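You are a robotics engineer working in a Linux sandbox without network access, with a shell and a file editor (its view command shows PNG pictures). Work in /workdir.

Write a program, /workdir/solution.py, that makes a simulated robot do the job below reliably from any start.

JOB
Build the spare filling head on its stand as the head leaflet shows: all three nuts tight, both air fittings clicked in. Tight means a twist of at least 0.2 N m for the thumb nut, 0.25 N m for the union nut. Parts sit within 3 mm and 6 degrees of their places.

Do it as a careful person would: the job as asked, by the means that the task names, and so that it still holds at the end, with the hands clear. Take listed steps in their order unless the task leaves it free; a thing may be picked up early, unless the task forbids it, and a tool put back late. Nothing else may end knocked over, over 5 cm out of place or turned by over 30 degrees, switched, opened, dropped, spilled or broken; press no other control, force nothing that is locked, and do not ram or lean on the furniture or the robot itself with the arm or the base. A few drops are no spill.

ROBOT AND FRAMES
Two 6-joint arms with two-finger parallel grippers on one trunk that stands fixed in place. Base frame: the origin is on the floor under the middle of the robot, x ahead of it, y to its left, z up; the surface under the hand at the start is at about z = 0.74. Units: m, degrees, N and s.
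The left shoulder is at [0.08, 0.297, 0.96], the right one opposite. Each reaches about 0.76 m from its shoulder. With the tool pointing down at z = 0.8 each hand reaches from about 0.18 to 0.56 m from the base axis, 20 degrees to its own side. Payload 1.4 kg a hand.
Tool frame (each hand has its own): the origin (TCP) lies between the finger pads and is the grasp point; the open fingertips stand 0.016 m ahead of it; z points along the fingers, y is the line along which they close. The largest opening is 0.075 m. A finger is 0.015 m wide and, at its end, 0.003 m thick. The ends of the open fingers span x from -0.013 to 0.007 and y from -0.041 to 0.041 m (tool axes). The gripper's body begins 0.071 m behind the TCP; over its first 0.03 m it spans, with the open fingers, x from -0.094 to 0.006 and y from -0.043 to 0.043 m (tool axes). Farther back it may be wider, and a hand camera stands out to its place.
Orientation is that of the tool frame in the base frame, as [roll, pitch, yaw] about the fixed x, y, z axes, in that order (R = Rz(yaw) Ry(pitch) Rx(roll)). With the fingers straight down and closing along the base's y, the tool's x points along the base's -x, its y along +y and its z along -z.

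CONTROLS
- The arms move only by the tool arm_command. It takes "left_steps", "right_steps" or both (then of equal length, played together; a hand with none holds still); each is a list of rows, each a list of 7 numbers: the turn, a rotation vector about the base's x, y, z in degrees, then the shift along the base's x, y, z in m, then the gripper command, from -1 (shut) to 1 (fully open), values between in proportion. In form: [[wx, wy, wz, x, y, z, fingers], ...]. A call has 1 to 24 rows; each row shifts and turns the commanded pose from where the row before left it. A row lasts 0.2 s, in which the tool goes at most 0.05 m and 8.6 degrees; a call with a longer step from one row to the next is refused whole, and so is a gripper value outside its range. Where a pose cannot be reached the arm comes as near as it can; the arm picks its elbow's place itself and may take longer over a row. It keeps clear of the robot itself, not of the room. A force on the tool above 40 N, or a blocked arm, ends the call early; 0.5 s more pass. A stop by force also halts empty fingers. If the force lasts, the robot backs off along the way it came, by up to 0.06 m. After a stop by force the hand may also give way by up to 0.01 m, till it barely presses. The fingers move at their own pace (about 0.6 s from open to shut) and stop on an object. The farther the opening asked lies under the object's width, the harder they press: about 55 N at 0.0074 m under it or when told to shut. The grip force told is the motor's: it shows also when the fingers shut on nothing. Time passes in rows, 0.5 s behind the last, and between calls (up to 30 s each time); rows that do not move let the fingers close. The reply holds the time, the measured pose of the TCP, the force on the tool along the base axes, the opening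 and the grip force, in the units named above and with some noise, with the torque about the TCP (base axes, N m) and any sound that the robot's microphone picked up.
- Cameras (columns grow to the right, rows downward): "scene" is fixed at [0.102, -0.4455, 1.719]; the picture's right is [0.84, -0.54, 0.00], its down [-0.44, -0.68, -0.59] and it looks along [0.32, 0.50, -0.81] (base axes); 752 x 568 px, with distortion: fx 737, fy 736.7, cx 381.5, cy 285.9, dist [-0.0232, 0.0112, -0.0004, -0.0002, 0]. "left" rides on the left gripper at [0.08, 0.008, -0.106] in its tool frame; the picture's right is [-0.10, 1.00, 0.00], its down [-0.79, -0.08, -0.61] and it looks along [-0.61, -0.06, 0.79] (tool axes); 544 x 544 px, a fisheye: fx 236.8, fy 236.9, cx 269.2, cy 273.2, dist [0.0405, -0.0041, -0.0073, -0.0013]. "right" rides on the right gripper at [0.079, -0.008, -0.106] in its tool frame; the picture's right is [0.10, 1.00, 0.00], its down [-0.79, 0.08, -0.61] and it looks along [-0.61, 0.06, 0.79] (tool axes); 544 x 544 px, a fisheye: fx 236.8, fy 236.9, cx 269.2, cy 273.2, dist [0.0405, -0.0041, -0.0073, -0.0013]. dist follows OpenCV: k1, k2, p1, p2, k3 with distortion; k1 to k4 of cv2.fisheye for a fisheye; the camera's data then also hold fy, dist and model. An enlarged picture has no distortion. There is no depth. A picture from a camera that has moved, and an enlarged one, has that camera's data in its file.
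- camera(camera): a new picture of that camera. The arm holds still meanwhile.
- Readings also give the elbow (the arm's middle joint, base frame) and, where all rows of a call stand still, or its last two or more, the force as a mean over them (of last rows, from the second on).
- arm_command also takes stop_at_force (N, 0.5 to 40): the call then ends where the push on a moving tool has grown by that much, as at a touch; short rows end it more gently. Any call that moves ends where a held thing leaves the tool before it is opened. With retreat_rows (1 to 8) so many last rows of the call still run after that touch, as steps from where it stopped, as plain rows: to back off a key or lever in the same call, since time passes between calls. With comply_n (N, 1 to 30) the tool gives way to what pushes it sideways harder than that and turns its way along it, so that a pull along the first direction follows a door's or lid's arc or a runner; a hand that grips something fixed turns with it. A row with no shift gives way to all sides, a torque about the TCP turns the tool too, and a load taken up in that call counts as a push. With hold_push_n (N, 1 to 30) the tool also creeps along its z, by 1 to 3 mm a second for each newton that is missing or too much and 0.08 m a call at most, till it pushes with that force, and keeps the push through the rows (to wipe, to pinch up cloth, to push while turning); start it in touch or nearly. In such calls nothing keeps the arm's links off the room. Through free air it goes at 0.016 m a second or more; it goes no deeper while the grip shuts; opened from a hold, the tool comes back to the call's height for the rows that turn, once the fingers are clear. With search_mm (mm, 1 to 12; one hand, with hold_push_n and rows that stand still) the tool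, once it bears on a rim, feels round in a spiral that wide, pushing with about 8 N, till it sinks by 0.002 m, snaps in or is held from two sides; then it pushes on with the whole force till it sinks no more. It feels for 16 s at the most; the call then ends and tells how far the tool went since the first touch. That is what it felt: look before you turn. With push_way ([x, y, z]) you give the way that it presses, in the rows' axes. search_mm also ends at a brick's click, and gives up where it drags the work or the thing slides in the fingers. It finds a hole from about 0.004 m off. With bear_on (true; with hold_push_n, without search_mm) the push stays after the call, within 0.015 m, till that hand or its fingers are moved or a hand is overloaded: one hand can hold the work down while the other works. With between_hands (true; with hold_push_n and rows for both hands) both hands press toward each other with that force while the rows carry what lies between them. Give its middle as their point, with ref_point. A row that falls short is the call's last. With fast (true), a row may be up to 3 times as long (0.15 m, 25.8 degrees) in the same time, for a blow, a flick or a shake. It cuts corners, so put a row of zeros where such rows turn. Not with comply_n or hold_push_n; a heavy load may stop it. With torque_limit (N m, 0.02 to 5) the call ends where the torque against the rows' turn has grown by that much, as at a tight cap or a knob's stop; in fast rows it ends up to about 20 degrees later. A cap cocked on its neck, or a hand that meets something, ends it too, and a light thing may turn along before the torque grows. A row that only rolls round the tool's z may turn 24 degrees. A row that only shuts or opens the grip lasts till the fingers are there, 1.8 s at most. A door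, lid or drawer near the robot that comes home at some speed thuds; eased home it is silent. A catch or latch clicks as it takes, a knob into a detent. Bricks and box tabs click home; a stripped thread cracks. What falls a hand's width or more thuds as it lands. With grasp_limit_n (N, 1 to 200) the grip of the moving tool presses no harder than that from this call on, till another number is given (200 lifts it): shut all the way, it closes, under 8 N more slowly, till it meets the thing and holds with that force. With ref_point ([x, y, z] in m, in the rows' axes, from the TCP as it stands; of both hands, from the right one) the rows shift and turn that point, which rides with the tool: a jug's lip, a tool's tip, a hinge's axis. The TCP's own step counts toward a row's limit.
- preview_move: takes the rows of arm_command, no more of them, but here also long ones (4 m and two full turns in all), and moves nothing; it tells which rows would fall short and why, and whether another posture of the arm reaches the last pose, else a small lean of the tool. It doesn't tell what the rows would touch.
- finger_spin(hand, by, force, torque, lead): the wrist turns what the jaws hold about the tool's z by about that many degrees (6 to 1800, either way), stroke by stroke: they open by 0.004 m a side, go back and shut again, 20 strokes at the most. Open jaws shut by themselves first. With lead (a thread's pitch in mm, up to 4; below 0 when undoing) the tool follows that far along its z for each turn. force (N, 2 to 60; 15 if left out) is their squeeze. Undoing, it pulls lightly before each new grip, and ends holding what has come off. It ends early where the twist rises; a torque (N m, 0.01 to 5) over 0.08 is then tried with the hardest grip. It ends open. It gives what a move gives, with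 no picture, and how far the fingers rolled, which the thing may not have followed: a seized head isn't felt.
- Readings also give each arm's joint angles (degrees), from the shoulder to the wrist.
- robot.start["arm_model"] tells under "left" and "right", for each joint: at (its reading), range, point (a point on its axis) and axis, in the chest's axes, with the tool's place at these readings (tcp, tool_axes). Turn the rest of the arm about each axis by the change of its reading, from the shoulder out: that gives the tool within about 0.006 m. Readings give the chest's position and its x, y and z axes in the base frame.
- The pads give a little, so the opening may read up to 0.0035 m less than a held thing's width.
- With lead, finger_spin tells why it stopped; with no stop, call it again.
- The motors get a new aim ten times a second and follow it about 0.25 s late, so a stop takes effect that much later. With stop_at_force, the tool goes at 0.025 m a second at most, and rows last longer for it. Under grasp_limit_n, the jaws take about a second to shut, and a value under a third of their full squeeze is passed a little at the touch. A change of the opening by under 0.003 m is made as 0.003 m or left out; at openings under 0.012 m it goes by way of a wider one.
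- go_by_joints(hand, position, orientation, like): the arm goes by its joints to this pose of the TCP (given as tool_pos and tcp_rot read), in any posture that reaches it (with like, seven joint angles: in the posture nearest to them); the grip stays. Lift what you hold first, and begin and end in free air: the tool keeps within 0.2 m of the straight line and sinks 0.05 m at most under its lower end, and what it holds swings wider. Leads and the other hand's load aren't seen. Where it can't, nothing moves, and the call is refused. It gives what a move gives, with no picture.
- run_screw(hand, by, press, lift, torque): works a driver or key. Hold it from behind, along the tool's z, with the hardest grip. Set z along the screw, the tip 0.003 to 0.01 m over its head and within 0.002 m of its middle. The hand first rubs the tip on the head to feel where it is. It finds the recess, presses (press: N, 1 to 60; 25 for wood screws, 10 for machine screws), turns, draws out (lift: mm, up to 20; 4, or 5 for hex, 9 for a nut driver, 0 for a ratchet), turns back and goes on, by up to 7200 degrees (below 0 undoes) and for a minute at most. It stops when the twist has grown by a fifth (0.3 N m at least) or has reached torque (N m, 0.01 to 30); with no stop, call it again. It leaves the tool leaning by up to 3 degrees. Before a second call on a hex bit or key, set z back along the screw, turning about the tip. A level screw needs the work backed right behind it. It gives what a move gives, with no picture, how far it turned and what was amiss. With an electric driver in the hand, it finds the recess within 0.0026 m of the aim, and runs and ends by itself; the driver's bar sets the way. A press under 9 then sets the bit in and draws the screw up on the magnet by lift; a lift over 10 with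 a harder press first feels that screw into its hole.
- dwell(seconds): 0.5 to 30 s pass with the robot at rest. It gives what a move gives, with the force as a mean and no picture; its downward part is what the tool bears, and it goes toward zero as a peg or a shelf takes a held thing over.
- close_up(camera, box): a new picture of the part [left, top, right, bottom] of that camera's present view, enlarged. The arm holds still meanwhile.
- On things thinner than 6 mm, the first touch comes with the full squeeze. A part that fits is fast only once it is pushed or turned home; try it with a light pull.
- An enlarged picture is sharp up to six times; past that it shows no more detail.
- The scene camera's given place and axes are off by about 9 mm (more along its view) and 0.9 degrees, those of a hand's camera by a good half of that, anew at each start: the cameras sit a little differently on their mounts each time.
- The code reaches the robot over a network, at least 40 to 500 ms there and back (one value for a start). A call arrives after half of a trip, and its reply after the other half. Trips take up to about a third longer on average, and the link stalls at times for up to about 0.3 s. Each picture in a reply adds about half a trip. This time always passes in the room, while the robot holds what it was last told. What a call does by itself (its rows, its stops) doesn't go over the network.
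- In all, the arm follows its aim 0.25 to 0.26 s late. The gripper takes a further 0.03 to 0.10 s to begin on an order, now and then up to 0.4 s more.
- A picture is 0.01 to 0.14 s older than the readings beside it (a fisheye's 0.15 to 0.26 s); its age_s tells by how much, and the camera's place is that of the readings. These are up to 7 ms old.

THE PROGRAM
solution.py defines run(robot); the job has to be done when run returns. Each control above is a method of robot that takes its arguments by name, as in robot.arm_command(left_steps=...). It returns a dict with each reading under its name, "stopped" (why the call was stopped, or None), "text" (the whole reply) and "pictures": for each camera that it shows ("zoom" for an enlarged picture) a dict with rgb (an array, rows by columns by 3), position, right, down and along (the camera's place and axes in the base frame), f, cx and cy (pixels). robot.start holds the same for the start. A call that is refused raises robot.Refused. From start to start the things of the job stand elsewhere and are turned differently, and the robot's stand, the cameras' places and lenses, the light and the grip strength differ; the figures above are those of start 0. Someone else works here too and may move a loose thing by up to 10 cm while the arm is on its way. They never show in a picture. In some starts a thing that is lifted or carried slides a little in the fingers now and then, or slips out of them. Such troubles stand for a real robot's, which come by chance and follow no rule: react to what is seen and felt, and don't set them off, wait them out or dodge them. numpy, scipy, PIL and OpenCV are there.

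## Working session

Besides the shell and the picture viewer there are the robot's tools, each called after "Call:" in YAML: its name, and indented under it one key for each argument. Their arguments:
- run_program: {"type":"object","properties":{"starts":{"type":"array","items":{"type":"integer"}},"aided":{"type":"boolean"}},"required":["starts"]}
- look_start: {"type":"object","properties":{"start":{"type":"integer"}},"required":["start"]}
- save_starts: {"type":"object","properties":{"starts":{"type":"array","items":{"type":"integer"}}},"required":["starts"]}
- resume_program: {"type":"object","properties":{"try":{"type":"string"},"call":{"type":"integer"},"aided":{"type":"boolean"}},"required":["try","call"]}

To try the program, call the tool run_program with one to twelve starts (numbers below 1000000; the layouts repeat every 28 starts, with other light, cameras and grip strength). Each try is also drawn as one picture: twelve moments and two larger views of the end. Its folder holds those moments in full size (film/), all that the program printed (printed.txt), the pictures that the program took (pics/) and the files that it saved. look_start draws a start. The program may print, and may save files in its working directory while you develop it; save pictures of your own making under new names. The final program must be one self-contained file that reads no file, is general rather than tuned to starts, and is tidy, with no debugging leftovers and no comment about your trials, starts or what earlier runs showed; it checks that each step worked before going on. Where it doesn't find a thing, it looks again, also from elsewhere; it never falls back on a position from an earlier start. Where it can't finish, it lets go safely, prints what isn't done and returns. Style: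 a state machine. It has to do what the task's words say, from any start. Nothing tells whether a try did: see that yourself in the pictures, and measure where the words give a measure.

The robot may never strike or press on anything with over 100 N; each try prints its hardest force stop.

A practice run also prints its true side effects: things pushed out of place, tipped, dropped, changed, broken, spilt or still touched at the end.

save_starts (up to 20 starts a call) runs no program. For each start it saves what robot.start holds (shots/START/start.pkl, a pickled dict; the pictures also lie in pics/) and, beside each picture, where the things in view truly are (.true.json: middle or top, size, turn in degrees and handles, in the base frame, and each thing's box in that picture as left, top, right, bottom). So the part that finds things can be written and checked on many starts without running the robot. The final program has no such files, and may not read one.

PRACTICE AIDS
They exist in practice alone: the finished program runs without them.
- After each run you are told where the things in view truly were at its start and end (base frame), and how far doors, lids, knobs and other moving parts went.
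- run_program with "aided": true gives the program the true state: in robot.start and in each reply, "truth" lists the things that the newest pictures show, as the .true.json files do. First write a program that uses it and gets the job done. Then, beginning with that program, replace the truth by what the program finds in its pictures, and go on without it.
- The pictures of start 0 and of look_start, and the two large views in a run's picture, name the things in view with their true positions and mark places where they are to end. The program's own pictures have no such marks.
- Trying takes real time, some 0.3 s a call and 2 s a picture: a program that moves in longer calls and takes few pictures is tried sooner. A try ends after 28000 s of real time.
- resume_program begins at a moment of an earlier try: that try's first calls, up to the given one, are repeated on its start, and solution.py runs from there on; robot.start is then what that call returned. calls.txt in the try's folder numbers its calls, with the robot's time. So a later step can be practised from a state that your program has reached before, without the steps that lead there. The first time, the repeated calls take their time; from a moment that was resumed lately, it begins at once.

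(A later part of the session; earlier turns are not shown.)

```bash
cd /workdir && cmp solution.py /tmp/solution_055.py && wc -l solution.py && python -c "import solution" && ls runs | tail -5
```

```text
2838 solution.py
054_start118
054_start119
054_start121
054_start122
054_start123
```

Call:
run_program:
  starts: [151,124,127,130,125]

```text
start 151: the program ran to its end; ended at 3416 s after 1692 calls; force stops 0; side effects: none; picture: runs/055_start151/film.png
truly, at the start (base frame, m): drip dish middle [0.645, -0.246, 0.749], turned 165.0 degrees; buffer middle [0.312, 0.401, 0.746], turned -99.0 degrees; buffer middle [0.407, 0.085, 0.746], turned 167.0 degrees; carrier plate middle [0.326, 0.165, 0.748], turned -85.0 degrees; valve body middle [0.406, -0.279, 0.779], turned -50.0 degrees; nozzle liner middle [0.606, 0.116, 0.76], turned 65.0 degrees; valve stem middle [0.332, 0.335, 0.789], turned 102.0 degrees; valve spring middle [0.463, 0.005, 0.753], turned 161.0 degrees; valve gasket middle [0.355, -0.12, 0.75], turned -90.0 degrees; air cylinder middle [0.593, -0.156, 0.764], turned -132.0 degrees; cap gripper middle [0.415, 0.266, 0.78], turned 165.0 degrees; photo eye middle [0.338, 0.538, 0.763], turned 115.0 degrees; thumb nut middle [0.371, -0.002, 0.75], turned 94.0 degrees; thumb nut middle [0.32, -0.216, 0.75], turned -98.0 degrees; union nut middle [0.499, -0.106, 0.757], turned -121.0 degrees; blue air fitting middle [0.506, 0.233, 0.756], turned -110.0 degrees
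truly, at the end (base frame, m): drip dish middle [0.514, 0.134, 0.757], turned -90.0 degrees; buffer middle [0.514, 0.055, 0.824], turned -159.0 degrees; carrier plate middle [0.515, 0.17, 0.838], turned -90.0 degrees; valve body middle [0.515, 0.135, 0.824], turned 89.0 degrees; nozzle liner middle [0.515, 0.135, 0.824], turned 172.0 degrees; air cylinder middle [0.515, 0.135, 0.893], turned -48.0 degrees; cap gripper middle [0.516, 0.206, 0.822], turned 90.0 degrees; photo eye middle [0.515, 0.25, 0.843], turned 8.0 degrees; thumb nut middle [0.515, 0.285, 0.85], turned 148.0 degrees; thumb nut middle [0.515, 0.055, 0.85], turned -57.0 degrees; union nut middle [0.515, 0.135, 0.871], turned -101.0 degrees; blue air fitting middle [0.515, 0.135, 0.923], turned -156.0 degrees; black air fitting middle [0.516, 0.206, 0.868], turned 151.0 degrees; tap body middle [0.375, -0.487, 0.774], turned 0.0 degrees; tap plunger middle [0.375, -0.415, 0.758], turned -90.0 degrees; tap body middle [0.445, -0.487, 0.774], turned 0.0 degrees
GRASP: the fingers do not get to the black air fitting
GRASP: the fingers do not get to the black air fitting
REACH: the carrier plate has been moved
CHECK: the valve gasket is 5.9 mm and 13 degrees off
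GRASP: the right arm stopped in row 8 (right hand): the held thing left the tool; the commanded pose is now the measured one
The filling head is built.

start 124: the program ran to its end; ended at 2848 s after 1361 calls; force stops 0; side effects: none; picture: runs/055_start124/film.png
truly, at the start (base frame, m): drip dish middle [0.463, -0.23, 0.749], turned -42.0 degrees; buffer middle [0.362, 0.074, 0.746], turned 56.0 degrees; buffer middle [0.252, 0.43, 0.746], turned 84.0 degrees; carrier plate middle [0.248, 0.159, 0.748], turned -92.0 degrees; valve body middle [0.512, -0.067, 0.779], turned 45.0 degrees; nozzle liner middle [0.326, 0.137, 0.764], turned -120.0 degrees; valve stem middle [0.393, 0.255, 0.789], turned 86.0 degrees; valve spring middle [0.605, -0.24, 0.753], turned -129.0 degrees; valve gasket middle [0.302, -0.17, 0.75], turned -97.0 degrees; air cylinder middle [0.552, 0.125, 0.764], turned -95.0 degrees; cap gripper middle [0.651, 0.446, 0.78], turned 59.0 degrees; photo eye middle [0.523, 0.246, 0.763], turned 0.0 degrees; thumb nut middle [0.277, -0.019, 0.75], turned 110.0 degrees; thumb nut middle [0.371, -0.158, 0.75], turned 135.0 degrees; union nut middle [0.4, -0.042, 0.757], turned -98.0 degrees; blue air fitting middle [0.454, 0.093, 0.756], turned 11.0 degrees
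truly, at the end (base frame, m): drip dish middle [0.465, 0.084, 0.757], turned 91.0 degrees; buffer middle [0.464, 0.005, 0.824], turned -20.0 degrees; carrier plate middle [0.465, 0.119, 0.838], turned -90.0 degrees; valve body middle [0.465, 0.084, 0.824], turned 89.0 degrees; nozzle liner middle [0.465, 0.084, 0.824], turned -13.0 degrees; air cylinder middle [0.464, 0.084, 0.893], turned -113.0 degrees; cap gripper middle [0.466, 0.155, 0.822], turned 90.0 degrees; photo eye middle [0.465, 0.199, 0.843], turned -61.0 degrees; thumb nut middle [0.465, 0.005, 0.85], turned 150.0 degrees; thumb nut middle [0.465, 0.235, 0.85], turned -169.0 degrees; union nut middle [0.465, 0.084, 0.871], turned -96.0 degrees; blue air fitting middle [0.464, 0.084, 0.923], turned 59.0 degrees; black air fitting middle [0.466, 0.155, 0.868], turned -162.0 degrees; tap plunger middle [0.325, -0.465, 0.758], turned -90.0 degrees; tap body middle [0.325, -0.537, 0.774], turned 0.0 degrees; tap plunger middle [0.395, -0.465, 0.758], turned -90.0 degrees
REACH: the valve body has been moved
The filling head is built.

start 127: the program ran to its end; ended at 2300 s after 1346 calls; force stops 0; side effects: none; picture: runs/055_start127/film.png
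truly, at the start (base frame, m): drip dish middle [0.641, -0.338, 0.749], turned 154.0 degrees; buffer middle [0.433, 0.028, 0.746], turned 112.0 degrees; buffer middle [0.406, 0.171, 0.746], turned -17.0 degrees; carrier plate middle [0.352, 0.004, 0.748], turned -95.0 degrees; valve body middle [0.569, -0.15, 0.779], turned 151.0 degrees; nozzle liner middle [0.541, 0.189, 0.774], turned -172.0 degrees; valve stem middle [0.314, 0.171, 0.789], turned 8.0 degrees; valve spring middle [0.712, -0.242, 0.753], turned 46.0 degrees; valve gasket middle [0.355, -0.27, 0.75], turned -90.0 degrees; air cylinder middle [0.47, -0.279, 0.764], turned -117.0 degrees; cap gripper middle [0.582, 0.032, 0.78], turned 100.0 degrees; photo eye middle [0.598, 0.257, 0.763], turned -69.0 degrees; thumb nut middle [0.569, -0.226, 0.75], turned 160.0 degrees; thumb nut middle [0.46, -0.129, 0.75], turned 60.0 degrees; union nut middle [0.431, -0.362, 0.757], turned -172.0 degrees; blue air fitting middle [0.488, 0.395, 0.748], turned 75.0 degrees
truly, at the end (base frame, m): drip dish middle [0.514, -0.014, 0.757], turned -90.0 degrees; buffer middle [0.515, 0.135, 0.824], turned -10.0 degrees; carrier plate middle [0.515, 0.02, 0.838], turned -90.0 degrees; valve body middle [0.515, -0.015, 0.824], turned 89.0 degrees; air cylinder middle [0.514, -0.015, 0.893], turned -85.0 degrees; cap gripper middle [0.515, 0.056, 0.822], turned 90.0 degrees; photo eye middle [0.515, 0.1, 0.843], turned -123.0 degrees; thumb nut middle [0.515, 0.135, 0.85], turned 40.0 degrees; union nut middle [0.515, -0.015, 0.871], turned -149.0 degrees; blue air fitting middle [0.514, -0.015, 0.923], turned -136.0 degrees; black air fitting middle [0.515, 0.056, 0.868], turned 171.0 degrees; tap plunger middle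 [0.375, -0.565, 0.758], turned -90.0 degrees; tap body middle [0.375, -0.637, 0.774], turned 0.0 degrees
REACH: the nozzle liner has been moved
CHECK: the valve gasket is 5.3 mm and 11 degrees off
The filling head is built.

start 130: the program ran to its end; ended at 2477 s after 1371 calls; force stops 0; side effects: none; picture: runs/055_start130/film.png
truly, at the start (base frame, m): drip dish middle [0.328, -0.311, 0.749], turned -129.0 degrees; buffer middle [0.391, 0.005, 0.746], turned 14.0 degrees; buffer middle [0.355, 0.46, 0.746], turned 46.0 degrees; carrier plate middle [0.316, 0.089, 0.748], turned 93.0 degrees; valve body middle [0.486, -0.153, 0.779], turned -101.0 degrees; nozzle liner middle [0.56, 0.097, 0.775], turned 93.0 degrees; valve stem middle [0.614, 0.394, 0.789], turned 149.0 degrees; valve spring middle [0.467, -0.33, 0.753], turned 15.0 degrees; valve gasket middle [0.305, -0.22, 0.75], turned -90.0 degrees; air cylinder middle [0.519, -0.25, 0.764], turned 65.0 degrees; cap gripper middle [0.392, 0.167, 0.78], turned 101.0 degrees; photo eye middle [0.434, 0.232, 0.763], turned -160.0 degrees; thumb nut middle [0.261, 0.399, 0.75], turned 180.0 degrees; thumb nut middle [0.526, -0.048, 0.75], turned -15.0 degrees; union nut middle [0.357, -0.13, 0.757], turned -161.0 degrees; blue air fitting middle [0.387, 0.067, 0.748], turned -13.0 degrees
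truly, at the end (base frame, m): drip dish middle [0.464, 0.034, 0.757], turned -90.0 degrees; buffer middle [0.466, 0.185, 0.824], turned 12.0 degrees; carrier plate middle [0.465, 0.07, 0.838], turned -90.0 degrees; valve body middle [0.465, 0.035, 0.824], turned -91.0 degrees; nozzle liner middle [0.465, 0.035, 0.824], turned 157.0 degrees; air cylinder middle [0.464, 0.035, 0.893], turned 102.0 degrees; cap gripper middle [0.466, 0.106, 0.822], turned 90.0 degrees; photo eye middle [0.466, 0.15, 0.843], turned -171.0 degrees; thumb nut middle [0.465, -0.045, 0.85], turned 38.0 degrees; thumb nut middle [0.465, 0.185, 0.85], turned 44.0 degrees; union nut middle [0.465, 0.035, 0.871], turned -146.0 degrees; blue air fitting middle [0.464, 0.035, 0.923], turned -19.0 degrees; black air fitting middle [0.466, 0.106, 0.868], turned 134.0 degrees; tap plunger middle [0.325, -0.515, 0.758], turned -90.0 degrees; tap body middle [0.325, -0.587, 0.774], turned 0.0 degrees; tap plunger middle [0.395, -0.515, 0.758], turned -90.0 degrees
CHECK: the valve gasket is 8.3 mm and 20 degrees off
CHECK: the valve spring is 1.8 mm and 1 degrees off
The filling head is built.

start 125: the program ran to its end; ended at 2298 s after 1402 calls; force stops 0; side effects: none; picture: runs/055_start125/film.png
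truly, at the start (base frame, m): drip dish middle [0.649, -0.155, 0.749], turned -127.0 degrees; buffer middle [0.305, 0.487, 0.746], turned 79.0 degrees; buffer middle [0.605, 0.225, 0.746], turned -111.0 degrees; carrier plate middle [0.316, 0.245, 0.748], turned -94.0 degrees; valve body middle [0.538, 0.029, 0.779], turned -161.0 degrees; nozzle liner middle [0.661, 0.518, 0.791], turned -88.0 degrees; valve stem middle [0.412, 0.263, 0.789], turned 19.0 degrees; valve spring middle [0.587, 0.172, 0.753], turned -70.0 degrees; valve gasket middle [0.356, -0.066, 0.75], turned -96.0 degrees; air cylinder middle [0.414, 0.13, 0.764], turned -29.0 degrees; cap gripper middle [0.588, 0.38, 0.78], turned -109.0 degrees; photo eye middle [0.393, 0.313, 0.763], turned 158.0 degrees; thumb nut middle [0.538, -0.056, 0.75], turned -121.0 degrees; thumb nut middle [0.421, -0.165, 0.75], turned 150.0 degrees; union nut middle [0.404, 0.036, 0.757], turned 131.0 degrees; blue air fitting middle [0.512, 0.198, 0.756], turned -176.0 degrees
truly, at the end (base frame, m): drip dish middle [0.515, 0.184, 0.757], turned -90.0 degrees; buffer middle [0.516, 0.335, 0.824], turned 28.0 degrees; buffer middle [0.515, 0.104, 0.824], turned -134.0 degrees; carrier plate middle [0.515, 0.22, 0.838], turned -90.0 degrees; valve body middle [0.515, 0.185, 0.824], turned -91.0 degrees; nozzle liner middle [0.515, 0.185, 0.824], turned -119.0 degrees; air cylinder middle [0.515, 0.185, 0.893], turned -15.0 degrees; cap gripper middle [0.515, 0.256, 0.822], turned -90.0 degrees; photo eye middle [0.515, 0.3, 0.843], turned 95.0 degrees; thumb nut middle [0.515, 0.105, 0.85], turned -102.0 degrees; thumb nut middle [0.515, 0.335, 0.85], turned -160.0 degrees; union nut middle [0.515, 0.185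, 0.871], turned 150.0 degrees; blue air fitting middle [0.515, 0.185, 0.923], turned -149.0 degrees; black air fitting middle [0.515, 0.256, 0.868], turned -179.0 degrees; tap body middle [0.375, -0.437, 0.774], turned 0.0 degrees; tap plunger middle [0.375, -0.365, 0.758], turned -90.0 degrees
REACH: the carrier plate is not where it seemed to be
The filling head is built.
```

```bash
cd /workdir && cmp solution.py /tmp/solution_055.py && echo same && ls runs | tail -6 && cat runs/055_start151/printed.txt | head -40
```

```text
same
054_start123
055_start124
055_start125
055_start127
055_start130
055_start151
GRASP: the fingers do not get to the black air fitting
GRASP: the fingers do not get to the black air fitting
REACH: the carrier plate has been moved
CHECK: the valve gasket is 5.9 mm and 13 degrees off
GRASP: the right arm stopped in row 8 (right hand): the held thing left the tool; the commanded pose is now the measured one
The filling head is built.
```

View /workdir/runs/055_start151/film.png

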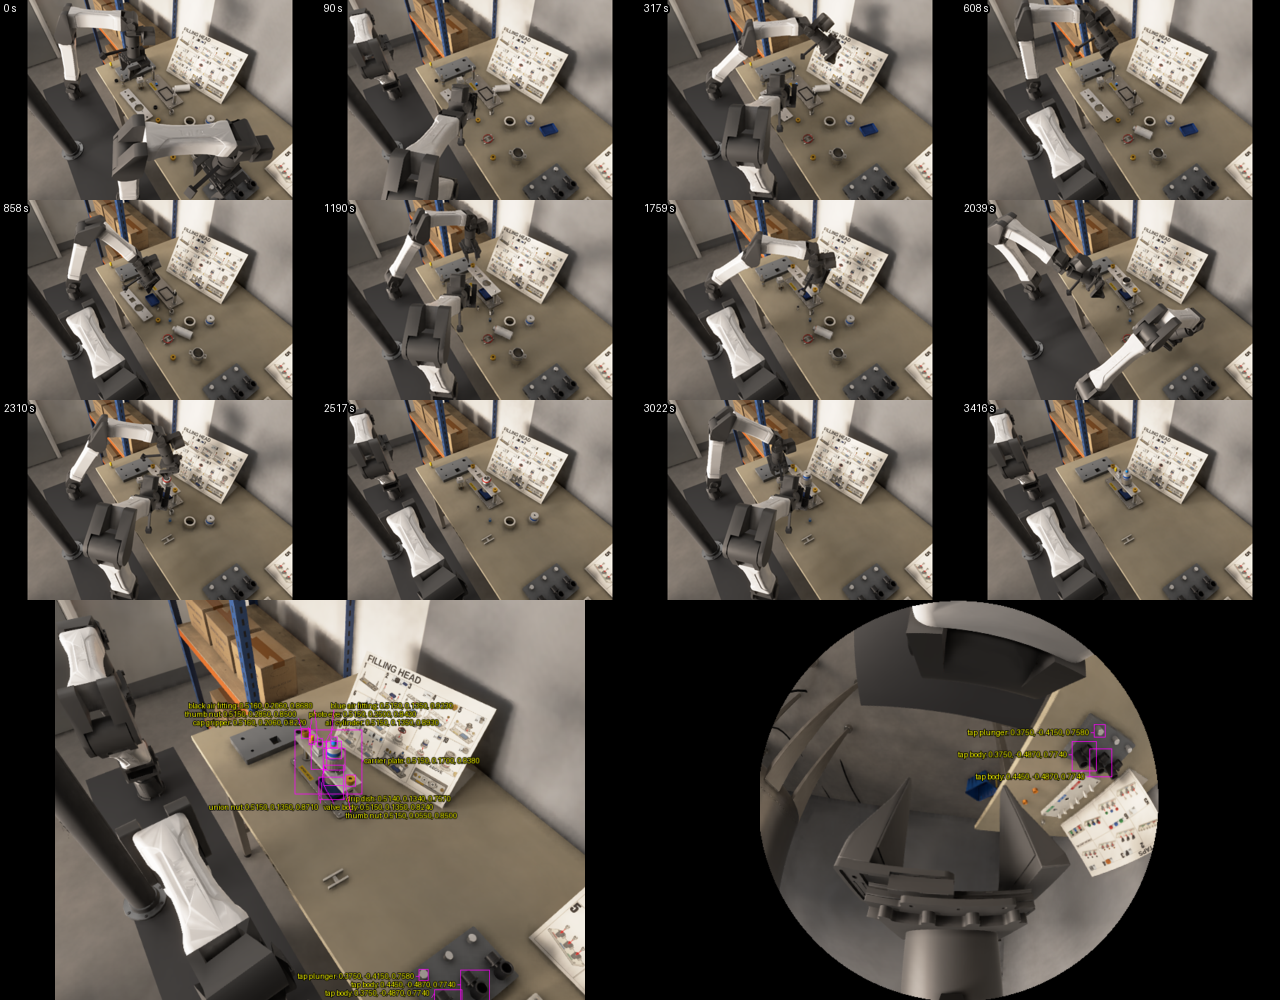

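```bash
cd /workdir && for s in 151 124 127 130 125; do d=runs/055_start$s; echo $d $(ls $d/pics | wc -l) first=$(ls -tr --time-style=+%H:%M -l $d/pics | sed -n 2p | awk '{print $6}') last=$(stat -c %y $d/film.png | cut -c12-16); done; ls runs/055_start130; tail -5 runs/055_start130/calls.txt | cut -c1-200; cat /tmp/sheet.py; grep -n "degrees off" -B25 -A12 solution.py | sed -n 1,120p
```

```text
runs/055_start151 1154 first=00:00 last=00:00
runs/055_start124 796 first=00:00 last=00:00
runs/055_start127 730 first=00:00 last=00:00
runs/055_start130 774 first=00:00 last=00:00
runs/055_start125 844 first=00:00 last=00:00
calls.txt
film
film.png
pics
printed.txt
solution.py
1367 2462.6 s arm_command
1368 2466.2 s arm_command
1369 2469.9 s arm_command
1370 2473.2 s arm_command
1371 2476.4 s arm_command
import sys,glob,cv2,numpy as np
d=sys.argv[1]; S=int(sys.argv[2]); cols=int(sys.argv[3]); ims=[]
for n in sys.argv[4:]:
    f=(glob.glob(f'{d}/pics/{n}_*.png')+glob.glob(f'{d}/pics/{int(n):03d}_*.png'))[0]
    im=cv2.imread(f); h,w=im.shape[:2]; k=S/max(h,w); im=cv2.resize(im,None,fx=k,fy=k,interpolation=cv2.INTER_AREA)
    c=np.zeros((S,S,3),np.uint8); c[:im.shape[0],:im.shape[1]]=im[:S,:S]; cv2.putText(c,str(n),(4,16),0,0.55,(0,255,255),2); ims.append(c)
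while len(ims)%cols: ims.append(ims[0]*0)
cv2.imwrite('/workdir/dev/o.png',np.vstack([np.hstack(ims[i:i+cols]) for i in range(0,len(ims),cols)]))
2773-        part.T = shifted(part.kind.nearest(move.goal, part.T), gap(move.goal, part.T)[0] * [1, 1, 0])
2774-        return State.CHOOSE
2775-
2776-    def check(self):
2777-        """Looks for the part in its seat and on the way into it; one that sits badly is taken up again."""
2778-        part, kind, fits = self.part, self.part.kind, []
2779-        home = part.T = kind.nearest(shifted(part.seat, EZ * np.clip(part.height, 0, kind.thread)), part.T)
2780-        if not (kind.click and part.firm):
2781-            views, spread = self.look(part), np.diag([1.5 * MM, 1.5 * MM, 2.5 * MM] + [2 * DEG] * 3)
2782-            for T in (home, *[kind.nearest(snag, home) for snag in part.snags]):
2783-                if not fits or fits[0].credit < 0.6 or fits[0].T[2, 2] < math.cos(6 * DEG):
2784-                    part.T = T
2785-                    fits.append(part.sight(views, self.world.bodies(), spread))
2786-            if not part.adopt(max(fits, key=lambda fit: fit.credit + 0.04 * (fit is fits[0]))):
2787-                part.T, part.seated = None, False
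2788-                raise Trouble(f"the {kind.name} is not seen in its place")
2789-        shift, turn = gap(kind.nearest(part.seat, part.T), part.T)
2790-        centred = not kind.coil or norm(shift[:2]) < (1.5 + 0.3 * part.handled) * MM
2791-        level = -2.6 * MM < shift[2] < kind.thread + 2.6 * MM and norm(turn) < 6 * DEG
2792-        part.firm &= shift[2] < (2 + 0.3 * part.handled) * MM or not kind.thread
2793-        part.seated = centred and level and (part.firm or not kind.click)
2794-        part.done = part.seated and part.firm
2795-        if part.done:
2796-            self.planner.failures.clear()
2797-        elif not part.seated:
2798:            print(f"CHECK: the {kind.name} is {norm(shift) / MM:.1f} mm and {norm(turn) / DEG:.0f} degrees off")
2799-            self.troubles += 1
2800-        return State.CHOOSE
2801-
2802-    def recover(self):
2803-        """With the part still in hand, tries again if the grip is hard, or puts it down; else surveys the bench."""
2804-        if self.move is None:
2805-            return State.SURVEY if self.oriented else State.ORIENT
2806-        arm, part, move = self.arm, self.part, self.move
2807-        move.setbacks += 1
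2808-        self.planner.failures.append((arm, self.bound[arm]))
2809-        if arm.part and self.holding() and move.setbacks < 6 and not self.snapped():
2810-            if move.setbacks > 3:
```

```bash
cd /workdir && for s in 130 127 151; do echo == $s; grep -n -E "finger_spin|go_by_joints" runs/055_start$s/calls.txt | cut -c1-80 | tail -22 | tr '\n' ';'; echo; done; ls runs/055_start130/pics | grep png | awk -F_ '$1>=1000 && $1<=1260' | sort -n | tr '\n' ' '
```

```text
== 130
1:1 0.8 s go_by_joints;4:4 9.4 s go_by_joints;
== 127
1:1 0.8 s go_by_joints;4:4 9.2 s go_by_joints;
== 151
1:1 0.9 s go_by_joints;4:4 10.5 s go_by_joints;1212:1212 2492.5 s go_by_joints;1213:1213 2493.6 s go_by_joints;
1004_zoom.png 1005_zoom.png 1006_zoom.png 1009_right.png 1010_scene.png 1011_zoom.png 1014_zoom.png 1029_zoom.png 1030_zoom.png 1031_zoom.png 1040_zoom.png 1041_zoom.png 1042_zoom.png 1048_zoom.png 1049_zoom.png 1050_zoom.png 1055_left.png 1056_scene.png 1057_zoom.png 1063_zoom.png 1072_zoom.png 1073_zoom.png 1074_zoom.png 1079_zoom.png 1080_zoom.png 1081_zoom.png 1085_zoom.png 1086_zoom.png 1087_zoom.png 1089_zoom.png 1090_zoom.png 1091_zoom.png 1098_zoom.png 1099_zoom.png 1100_zoom.png 1175_zoom.png 1176_zoom.png 1177_zoom.png 1182_left.png 1183_scene.png 1184_zoom.png 1187_zoom.png 1195_zoom.png 1196_zoom.png 1199_zoom.png 1200_zoom.png 1210_zoom.png 1211_zoom.png 1218_zoom.png 1219_zoom.png 1223_left.png 1224_scene.png 1225_zoom.png 1228_zoom.png 1237_zoom.png 1238_zoom.png 1239_zoom.png 1243_zoom.png 1244_zoom.png 1245_zoom.png 1249_zoom.png 1250_zoom.png 1251_zoom.png 1255_zoom.png 1256_zoom.png 1257_zoom.png 
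```

```bash
cd /workdir && ls runs/055_start130/pics | grep png | awk -F_ '$1>=800 && $1<=1060' | sort -n | tr '\n' ' '; python /tmp/sheet.py runs/055_start130 260 6 $(ls runs/055_start130/pics | grep zoom.png | awk -F_ '$1>=840 && $1<=1100 {print $1+0}' | sort -n | awk 'NR%4==0' | tail -30)
```

```text
805_zoom.png 806_zoom.png 807_zoom.png 813_left.png 814_scene.png 815_zoom.png 817_zoom.png 828_zoom.png 829_zoom.png 830_zoom.png 833_zoom.png 834_zoom.png 835_zoom.png 838_zoom.png 839_zoom.png 840_zoom.png 842_zoom.png 843_zoom.png 844_zoom.png 852_zoom.png 853_zoom.png 854_zoom.png 857_left.png 858_scene.png 859_zoom.png 861_zoom.png 864_zoom.png 865_zoom.png 866_zoom.png 873_zoom.png 874_zoom.png 875_zoom.png 877_right.png 878_scene.png 879_zoom.png 882_zoom.png 894_zoom.png 895_zoom.png 896_zoom.png 899_zoom.png 900_zoom.png 901_zoom.png 904_zoom.png 905_zoom.png 906_zoom.png 910_zoom.png 911_zoom.png 912_zoom.png 917_zoom.png 918_zoom.png 919_zoom.png 929_zoom.png 930_zoom.png 931_zoom.png 936_left.png 937_scene.png 938_zoom.png 955_zoom.png 968_zoom.png 969_zoom.png 970_zoom.png 982_zoom.png 983_zoom.png 984_zoom.png 989_zoom.png 990_zoom.png 991_zoom.png 996_zoom.png 997_zoom.png 998_zoom.png 1004_zoom.png 1005_zoom.png 1006_zoom.png 1009_right.png 1010_scene.png 1011_zoom.png 1014_zoom.png 1029_zoom.png 1030_zoom.png 1031_zoom.png 1040_zoom.png 1041_zoom.png 1042_zoom.png 1048_zoom.png 1049_zoom.png 1050_zoom.png 1055_left.png 1056_scene.png 1057_zoom.png 
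```

View /workdir/dev/o.png

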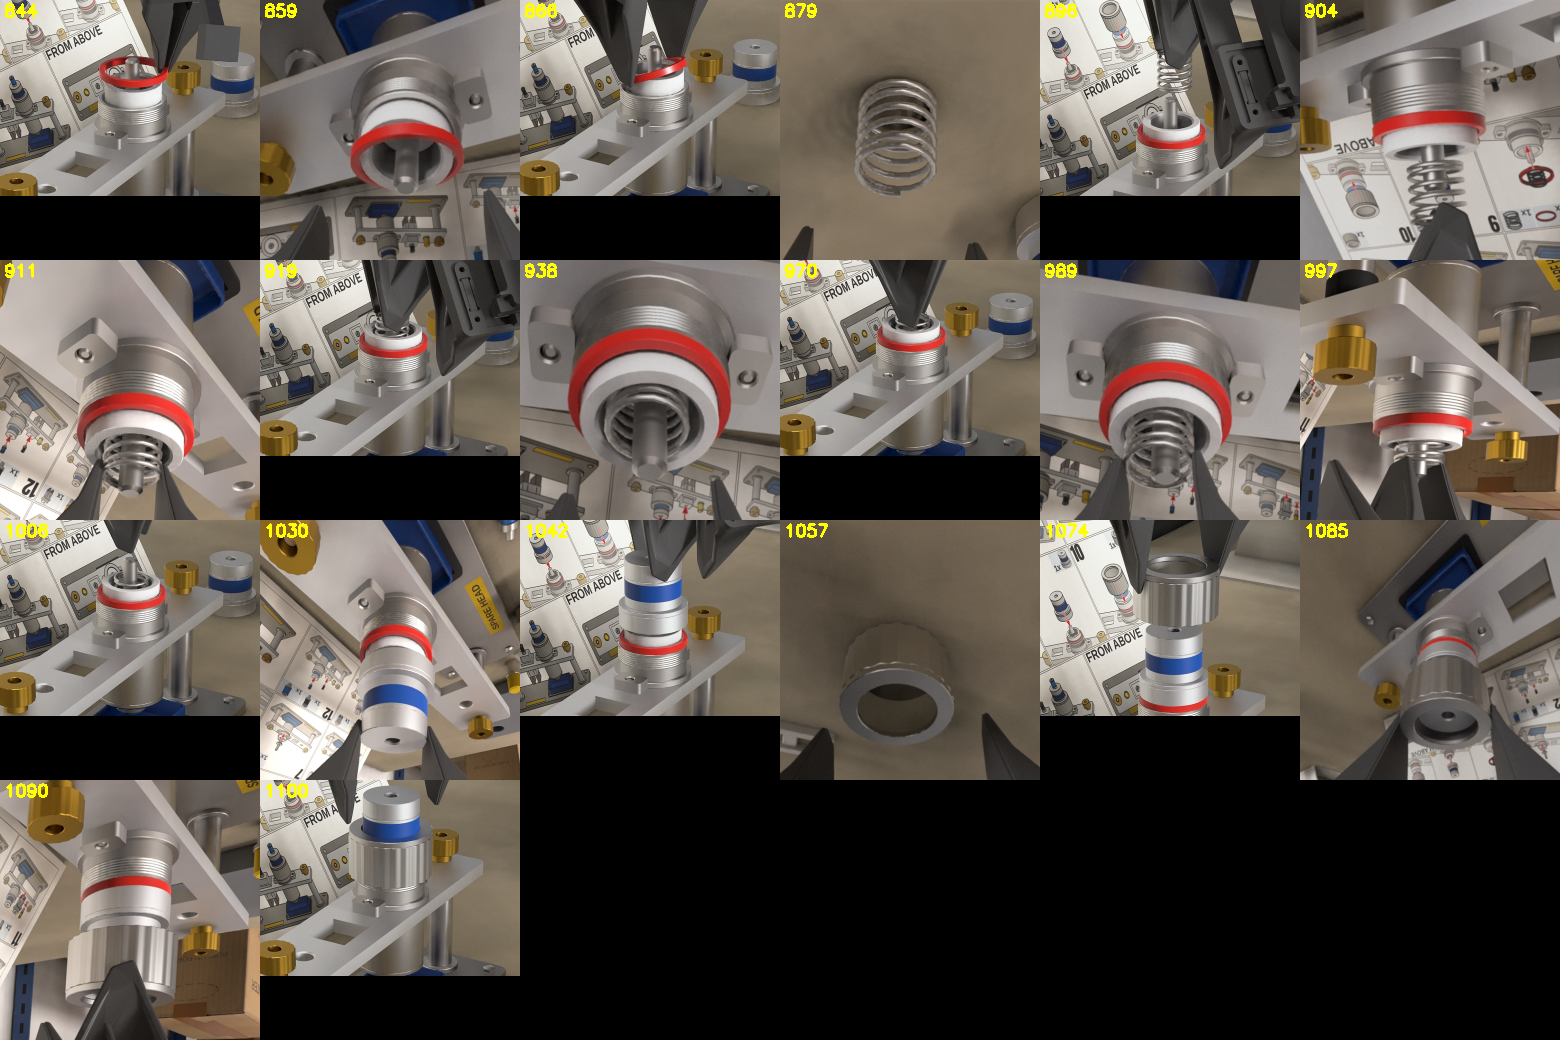

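Call:
run_program:
  starts: [138,141,143,132,126]

```text
start 138: the program ran to its end; ended at 2827 s after 1531 calls; force stops 0; side effects: none; picture: runs/056_start138/film.png
truly, at the start (base frame, m): drip dish middle [0.42, -0.301, 0.749], turned 9.0 degrees; buffer middle [0.346, 0.483, 0.746], turned 178.0 degrees; buffer middle [0.636, 0.464, 0.746], turned 70.0 degrees; carrier plate middle [0.351, 0.12, 0.748], turned -87.0 degrees; valve body middle [0.514, -0.047, 0.779], turned -109.0 degrees; nozzle liner middle [0.418, 0.48, 0.791], turned -46.0 degrees; valve stem middle [0.581, 0.192, 0.789], turned 68.0 degrees; valve spring middle [0.393, -0.232, 0.753], turned 54.0 degrees; valve gasket middle [0.355, -0.17, 0.75], turned -90.0 degrees; air cylinder middle [0.612, -0.18, 0.764], turned -107.0 degrees; cap gripper middle [0.502, 0.495, 0.78], turned -45.0 degrees; photo eye middle [0.419, 0.175, 0.763], turned 124.0 degrees; thumb nut middle [0.456, 0.058, 0.75], turned 18.0 degrees; thumb nut middle [0.602, 0.108, 0.75], turned -140.0 degrees; union nut middle [0.451, -0.154, 0.757], turned 154.0 degrees; blue air fitting middle [0.361, 0.298, 0.748], turned 153.0 degrees
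truly, at the end (base frame, m): drip dish middle [0.514, 0.085, 0.757], turned 90.0 degrees; buffer middle [0.515, 0.234, 0.824], turned 46.0 degrees; carrier plate middle [0.515, 0.119, 0.838], turned -90.0 degrees; valve body middle [0.515, 0.084, 0.824], turned -91.0 degrees; nozzle liner middle [0.515, 0.084, 0.824], turned -98.0 degrees; air cylinder middle [0.514, 0.084, 0.893], turned -75.0 degrees; cap gripper middle [0.515, 0.155, 0.822], turned -90.0 degrees; photo eye middle [0.515, 0.199, 0.843], turned 78.0 degrees; thumb nut middle [0.515, 0.005, 0.85], turned 39.0 degrees; thumb nut middle [0.515, 0.235, 0.85], turned 177.0 degrees; union nut middle [0.515, 0.084, 0.871], turned 154.0 degrees; blue air fitting middle [0.514, 0.084, 0.923], turned -130.0 degrees; black air fitting middle [0.515, 0.155, 0.868], turned 169.0 degrees; tap plunger middle [0.375, -0.465, 0.758], turned -90.0 degrees; tap body middle [0.375, -0.537, 0.774], turned 0.0 degrees; tap plunger middle [0.445, -0.465, 0.758], turned -90.0 degrees
CARRY: the left arm stopped in row 6 (left hand): the held thing left the tool; the commanded pose is now the measured one
REACH: the thumb nut has been moved
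GRASP: the left arm stopped in row 8 (left hand): the held thing left the tool; the commanded pose is now the measured one
CHECK: the valve spring is 2.2 mm and 0 degrees off
The filling head is built.

start 141: the program ran to its end; ended at 2471 s after 1312 calls; force stops 0; side effects: none; picture: runs/056_start141/film.png
truly, at the start (base frame, m): drip dish middle [0.667, -0.241, 0.749], turned -132.0 degrees; buffer middle [0.386, 0.291, 0.746], turned 138.0 degrees; buffer middle [0.527, 0.132, 0.746], turned 126.0 degrees; carrier plate middle [0.3, 0.138, 0.748], turned -93.0 degrees; valve body middle [0.511, -0.062, 0.779], turned -102.0 degrees; nozzle liner middle [0.258, 0.449, 0.791], turned 55.0 degrees; valve stem middle [0.253, 0.376, 0.789], turned -173.0 degrees; valve spring middle [0.268, -0.035, 0.753], turned 121.0 degrees; valve gasket middle [0.31, -0.167, 0.75], turned -88.0 degrees; air cylinder middle [0.39, 0.113, 0.764], turned -76.0 degrees; cap gripper middle [0.531, 0.259, 0.78], turned 31.0 degrees; photo eye middle [0.283, 0.33, 0.763], turned -100.0 degrees; thumb nut middle [0.532, 0.05, 0.75], turned -142.0 degrees; thumb nut middle [0.377, -0.138, 0.75], turned 52.0 degrees; union nut middle [0.382, -0.029, 0.757], turned 1.0 degrees; blue air fitting middle [0.459, 0.196, 0.756], turned 5.0 degrees
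truly, at the end (base frame, m): drip dish middle [0.464, 0.085, 0.757], turned -90.0 degrees; buffer middle [0.464, 0.235, 0.824], turned -133.0 degrees; carrier plate middle [0.465, 0.119, 0.838], turned -90.0 degrees; valve body middle [0.465, 0.084, 0.824], turned -91.0 degrees; air cylinder middle [0.465, 0.084, 0.893], turned -93.0 degrees; cap gripper middle [0.466, 0.156, 0.822], turned -90.0 degrees; photo eye middle [0.466, 0.199, 0.843], turned 153.0 degrees; thumb nut middle [0.465, 0.005, 0.85], turned 168.0 degrees; thumb nut middle [0.465, 0.235, 0.85], turned 97.0 degrees; union nut middle [0.465, 0.084, 0.871], turned -8.0 degrees; blue air fitting middle [0.465, 0.084, 0.923], turned -151.0 degrees; black air fitting middle [0.466, 0.156, 0.868], turned -178.0 degrees; tap plunger middle [0.325, -0.465, 0.758], turned -90.0 degrees; tap body middle [0.325, -0.537, 0.774], turned 0.0 degrees; tap plunger middle [0.395, -0.465, 0.758], turned -90.0 degrees; tap body middle [0.395, -0.537, 0.774], turned 0.0 degrees
GRASP: the left arm stopped in row 8 (left hand): the held thing left the tool; the commanded pose is now the measured one
The filling head is built.

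start 143: the program ran to its end; ended at 2229 s after 1267 calls; force stops 0; side effects: none; picture: runs/056_start143/film.png
truly, at the start (base frame, m): drip dish middle [0.406, -0.171, 0.749], turned 102.0 degrees; buffer middle [0.382, 0.273, 0.746], turned 81.0 degrees; buffer middle [0.351, -0.083, 0.746], turned 70.0 degrees; carrier plate middle [0.247, 0.159, 0.748], turned -89.0 degrees; valve body middle [0.541, -0.265, 0.779], turned 11.0 degrees; nozzle liner middle [0.645, 0.401, 0.791], turned -176.0 degrees; valve stem middle [0.567, 0.078, 0.789], turned -77.0 degrees; valve spring middle [0.385, 0.0, 0.753], turned -174.0 degrees; valve gasket middle [0.305, -0.17, 0.75], turned -90.0 degrees; air cylinder middle [0.543, -0.085, 0.764], turned 99.0 degrees; cap gripper middle [0.528, 0.287, 0.78], turned 114.0 degrees; photo eye middle [0.326, 0.266, 0.763], turned -176.0 degrees; thumb nut middle [0.546, 0.168, 0.75], turned -167.0 degrees; thumb nut middle [0.41, -0.282, 0.75], turned -107.0 degrees; union nut middle [0.451, -0.063, 0.757], turned -82.0 degrees; blue air fitting middle [0.369, 0.076, 0.748], turned -21.0 degrees
truly, at the end (base frame, m): drip dish middle [0.464, 0.084, 0.757], turned 90.0 degrees; buffer middle [0.465, 0.005, 0.824], turned 49.0 degrees; buffer middle [0.465, 0.235, 0.824], turned 109.0 degrees; carrier plate middle [0.465, 0.12, 0.838], turned -90.0 degrees; valve body middle [0.465, 0.085, 0.824], turned 89.0 degrees; nozzle liner middle [0.465, 0.085, 0.824], turned 146.0 degrees; air cylinder middle [0.464, 0.085, 0.893], turned 117.0 degrees; cap gripper middle [0.466, 0.156, 0.822], turned 90.0 degrees; photo eye middle [0.465, 0.2, 0.843], turned 136.0 degrees; thumb nut middle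 [0.465, 0.235, 0.85], turned -160.0 degrees; thumb nut middle [0.465, 0.005, 0.85], turned -69.0 degrees; union nut middle [0.465, 0.085, 0.871], turned -101.0 degrees; blue air fitting middle [0.464, 0.085, 0.923], turned -127.0 degrees; black air fitting middle [0.466, 0.156, 0.868], turned -134.0 degrees; tap plunger middle [0.325, -0.465, 0.758], turned -90.0 degrees; tap body middle [0.325, -0.537, 0.774], turned 0.0 degrees
The filling head is built.

start 132: the program ran to its end; ended at 2442 s after 1489 calls; force stops 0; side effects: none; picture: runs/056_start132/film.png
truly, at the start (base frame, m): drip dish middle [0.437, -0.264, 0.749], turned 109.0 degrees; buffer middle [0.432, 0.125, 0.746], turned 8.0 degrees; buffer middle [0.448, 0.407, 0.746], turned -50.0 degrees; carrier plate middle [0.295, -0.088, 0.748], turned 90.0 degrees; valve body middle [0.353, -0.376, 0.779], turned -32.0 degrees; nozzle liner middle [0.502, 0.081, 0.799], turned 66.0 degrees; valve stem middle [0.501, 0.419, 0.754], turned 12.0 degrees; valve spring middle [0.578, -0.23, 0.753], turned 31.0 degrees; valve gasket middle [0.355, -0.27, 0.75], turned -90.0 degrees; air cylinder middle [0.542, -0.331, 0.764], turned 153.0 degrees; cap gripper middle [0.496, 0.196, 0.78], turned -83.0 degrees; photo eye middle [0.416, 0.183, 0.748], turned -173.0 degrees; thumb nut middle [0.404, 0.078, 0.75], turned 68.0 degrees; thumb nut middle [0.575, 0.11, 0.75], turned -122.0 degrees; union nut middle [0.423, -0.081, 0.757], turned 75.0 degrees; blue air fitting middle [0.398, 0.375, 0.748], turned 75.0 degrees
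truly, at the end (base frame, m): drip dish middle [0.515, -0.016, 0.757], turned -89.0 degrees; carrier plate middle [0.515, 0.02, 0.838], turned -90.0 degrees; valve body middle [0.515, -0.015, 0.824], turned 89.0 degrees; air cylinder middle [0.515, -0.015, 0.893], turned -179.0 degrees; cap gripper middle [0.515, 0.056, 0.822], turned -90.0 degrees; photo eye middle [0.515, 0.1, 0.843], turned -103.0 degrees; thumb nut middle [0.515, -0.095, 0.85], turned 50.0 degrees; thumb nut middle [0.515, 0.135, 0.85], turned -123.0 degrees; union nut middle [0.515, -0.015, 0.871], turned 67.0 degrees; blue air fitting middle [0.515, -0.015, 0.923], turned -130.0 degrees; black air fitting middle [0.515, 0.056, 0.868], turned -150.0 degrees; tap plunger middle [0.375, -0.565, 0.758], turned -90.0 degrees; tap body middle [0.375, -0.637, 0.774], turned 0.0 degrees
REACH: the nozzle liner has been moved
CHECK: the valve body is 0.8 mm and 8 degrees off
CHECK: the valve gasket is 5.3 mm and 11 degrees off
The filling head is built.

start 126: the program ran to its end; ended at 2390 s after 1397 calls; force stops 0; side effects: none; picture: runs/056_start126/film.png
truly, at the start (base frame, m): drip dish middle [0.579, -0.421, 0.749], turned -101.0 degrees; buffer middle [0.451, -0.122, 0.746], turned -10.0 degrees; buffer middle [0.579, 0.062, 0.746], turned 48.0 degrees; carrier plate middle [0.313, 0.007, 0.748], turned -91.0 degrees; valve body middle [0.634, -0.3, 0.779], turned 149.0 degrees; nozzle liner middle [0.617, 0.273, 0.791], turned -134.0 degrees; valve stem middle [0.316, 0.341, 0.789], turned -105.0 degrees; valve spring middle [0.417, -0.077, 0.753], turned -164.0 degrees; valve gasket middle [0.355, -0.32, 0.75], turned -90.0 degrees; air cylinder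 middle [0.347, -0.198, 0.764], turned -105.0 degrees; cap gripper middle [0.582, 0.006, 0.78], turned -81.0 degrees; photo eye middle [0.461, 0.129, 0.763], turned 160.0 degrees; thumb nut middle [0.398, 0.123, 0.75], turned -120.0 degrees; thumb nut middle [0.457, -0.338, 0.75], turned 104.0 degrees; union nut middle [0.683, -0.424, 0.757], turned -80.0 degrees; blue air fitting middle [0.424, 0.035, 0.748], turned 154.0 degrees
truly, at the end (base frame, m): drip dish middle [0.514, -0.066, 0.757], turned -90.0 degrees; buffer middle [0.516, 0.084, 0.824], turned 11.0 degrees; buffer middle [0.514, -0.145, 0.824], turned 22.0 degrees; carrier plate middle [0.515, -0.03, 0.838], turned -90.0 degrees; valve body middle [0.515, -0.065, 0.824], turned 89.0 degrees; nozzle liner middle [0.515, -0.066, 0.824], turned -160.0 degrees; air cylinder middle [0.514, -0.066, 0.893], turned -92.0 degrees; cap gripper middle [0.515, 0.006, 0.822], turned -90.0 degrees; photo eye middle [0.515, 0.049, 0.843], turned 122.0 degrees; thumb nut middle [0.515, 0.085, 0.85], turned -124.0 degrees; thumb nut middle [0.515, -0.145, 0.85], turned 121.0 degrees; union nut middle [0.515, -0.065, 0.871], turned -54.0 degrees; blue air fitting middle [0.514, -0.066, 0.923], turned -150.0 degrees; black air fitting middle [0.515, 0.006, 0.868], turned 58.0 degrees; tap plunger middle [0.375, -0.615, 0.758], turned -90.0 degrees
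REACH: the buffer has been moved
RELEASE: the right arm stopped in row 1 (right hand): the held thing left the tool; the commanded pose is now the measured one
The filling head is built.
```

```bash
cd /workdir && for d in runs/055_start* runs/056_start*; do cmp -s $d/solution.py solution.py && echo "$d same file: $(tail -1 $d/printed.txt) | slips: $(grep -c 'left the tool' $d/printed.txt)"; done; grep -n -E "open\(|truth|pickle|imwrite|np\.load" solution.py | head
python - <<'E'
import cv2,glob,numpy as np
ims=[]
for d in sorted(glob.glob('runs/05[56]_start*')):
    im=cv2.imread(d+'/film.png')[600:1000,55:585]
    im=cv2.resize(im,(398,300),interpolation=cv2.INTER_AREA)
    cv2.putText(im,d.split('start')[1],(5,290),0,0.8,(0,255,255),2); ims.append(im)
while len(ims)%4: ims.append(ims[0]*0)
cv2.imwrite('dev/ends.png',np.vstack([np.hstack(ims[i:i+4]) for i in range(0,len(ims),4)]))
E
```

```text
runs/055_start124 same file: The filling head is built. | slips: 0
runs/055_start125 same file: The filling head is built. | slips: 0
runs/055_start127 same file: The filling head is built. | slips: 0
runs/055_start130 same file: The filling head is built. | slips: 0
runs/055_start151 same file: The filling head is built. | slips: 1
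runs/056_start126 same file: The filling head is built. | slips: 1
runs/056_start132 same file: The filling head is built. | slips: 0
runs/056_start138 same file: The filling head is built. | slips: 2
runs/056_start141 same file: The filling head is built. | slips: 1
runs/056_start143 same file: The filling head is built. | slips: 0
```

View /workdir/dev/ends.png

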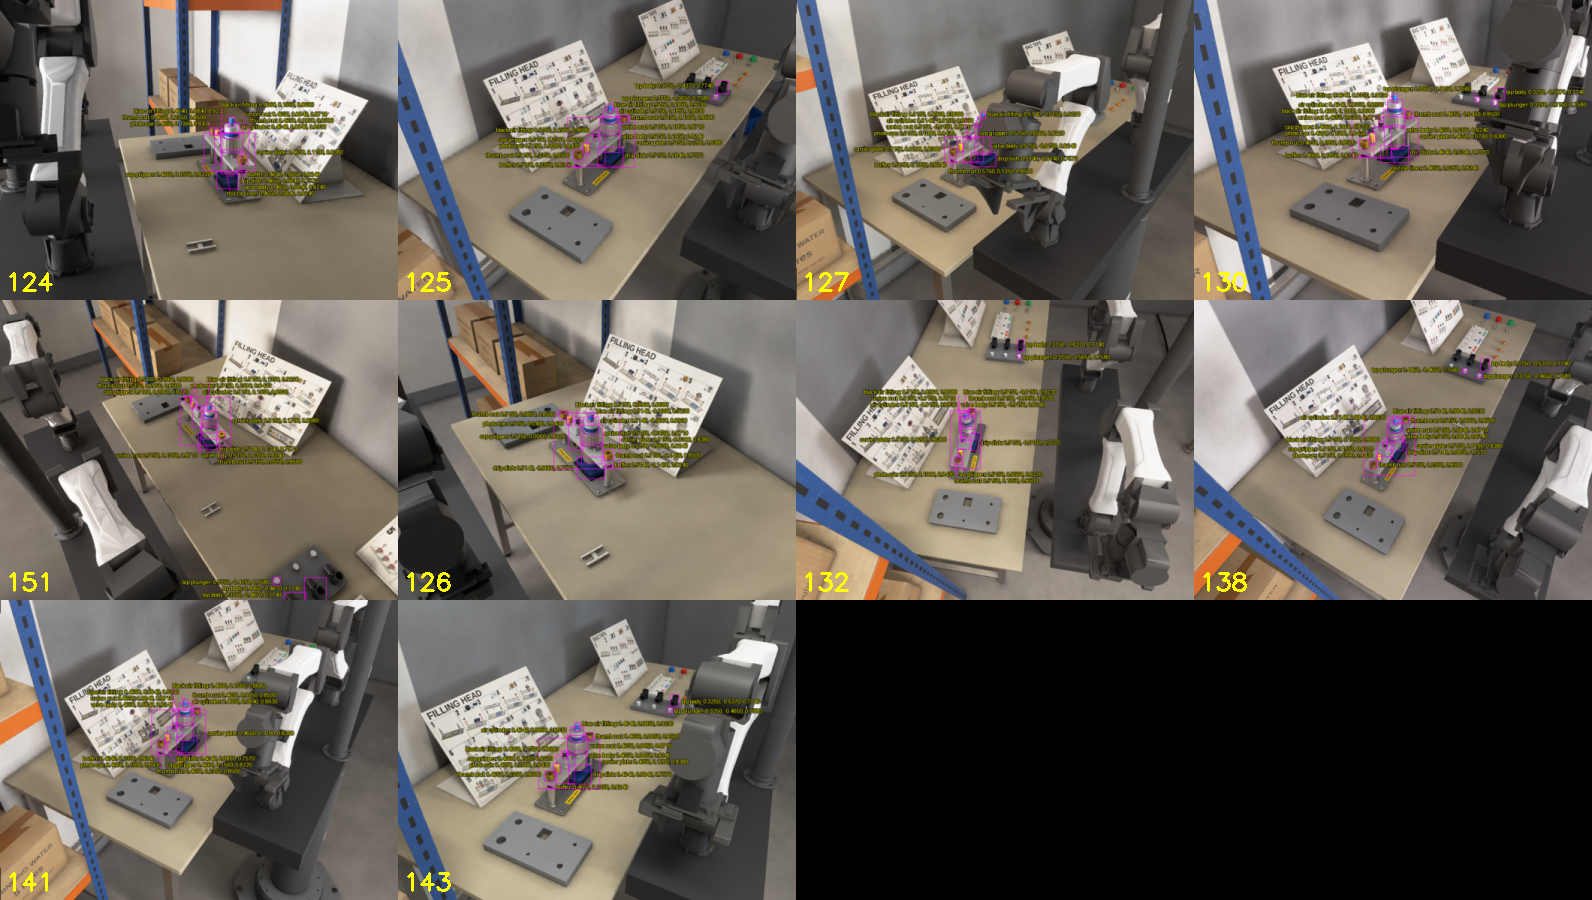

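```bash
cd /workdir && python /tmp/sheet.py runs/055_start127 380 4 $(ls runs/055_start127/pics | grep png | awk -F_ '{print $1+0}' | sort -nu | tail -48 | awk 'NR%4==0')
```

```text
(no output)
```

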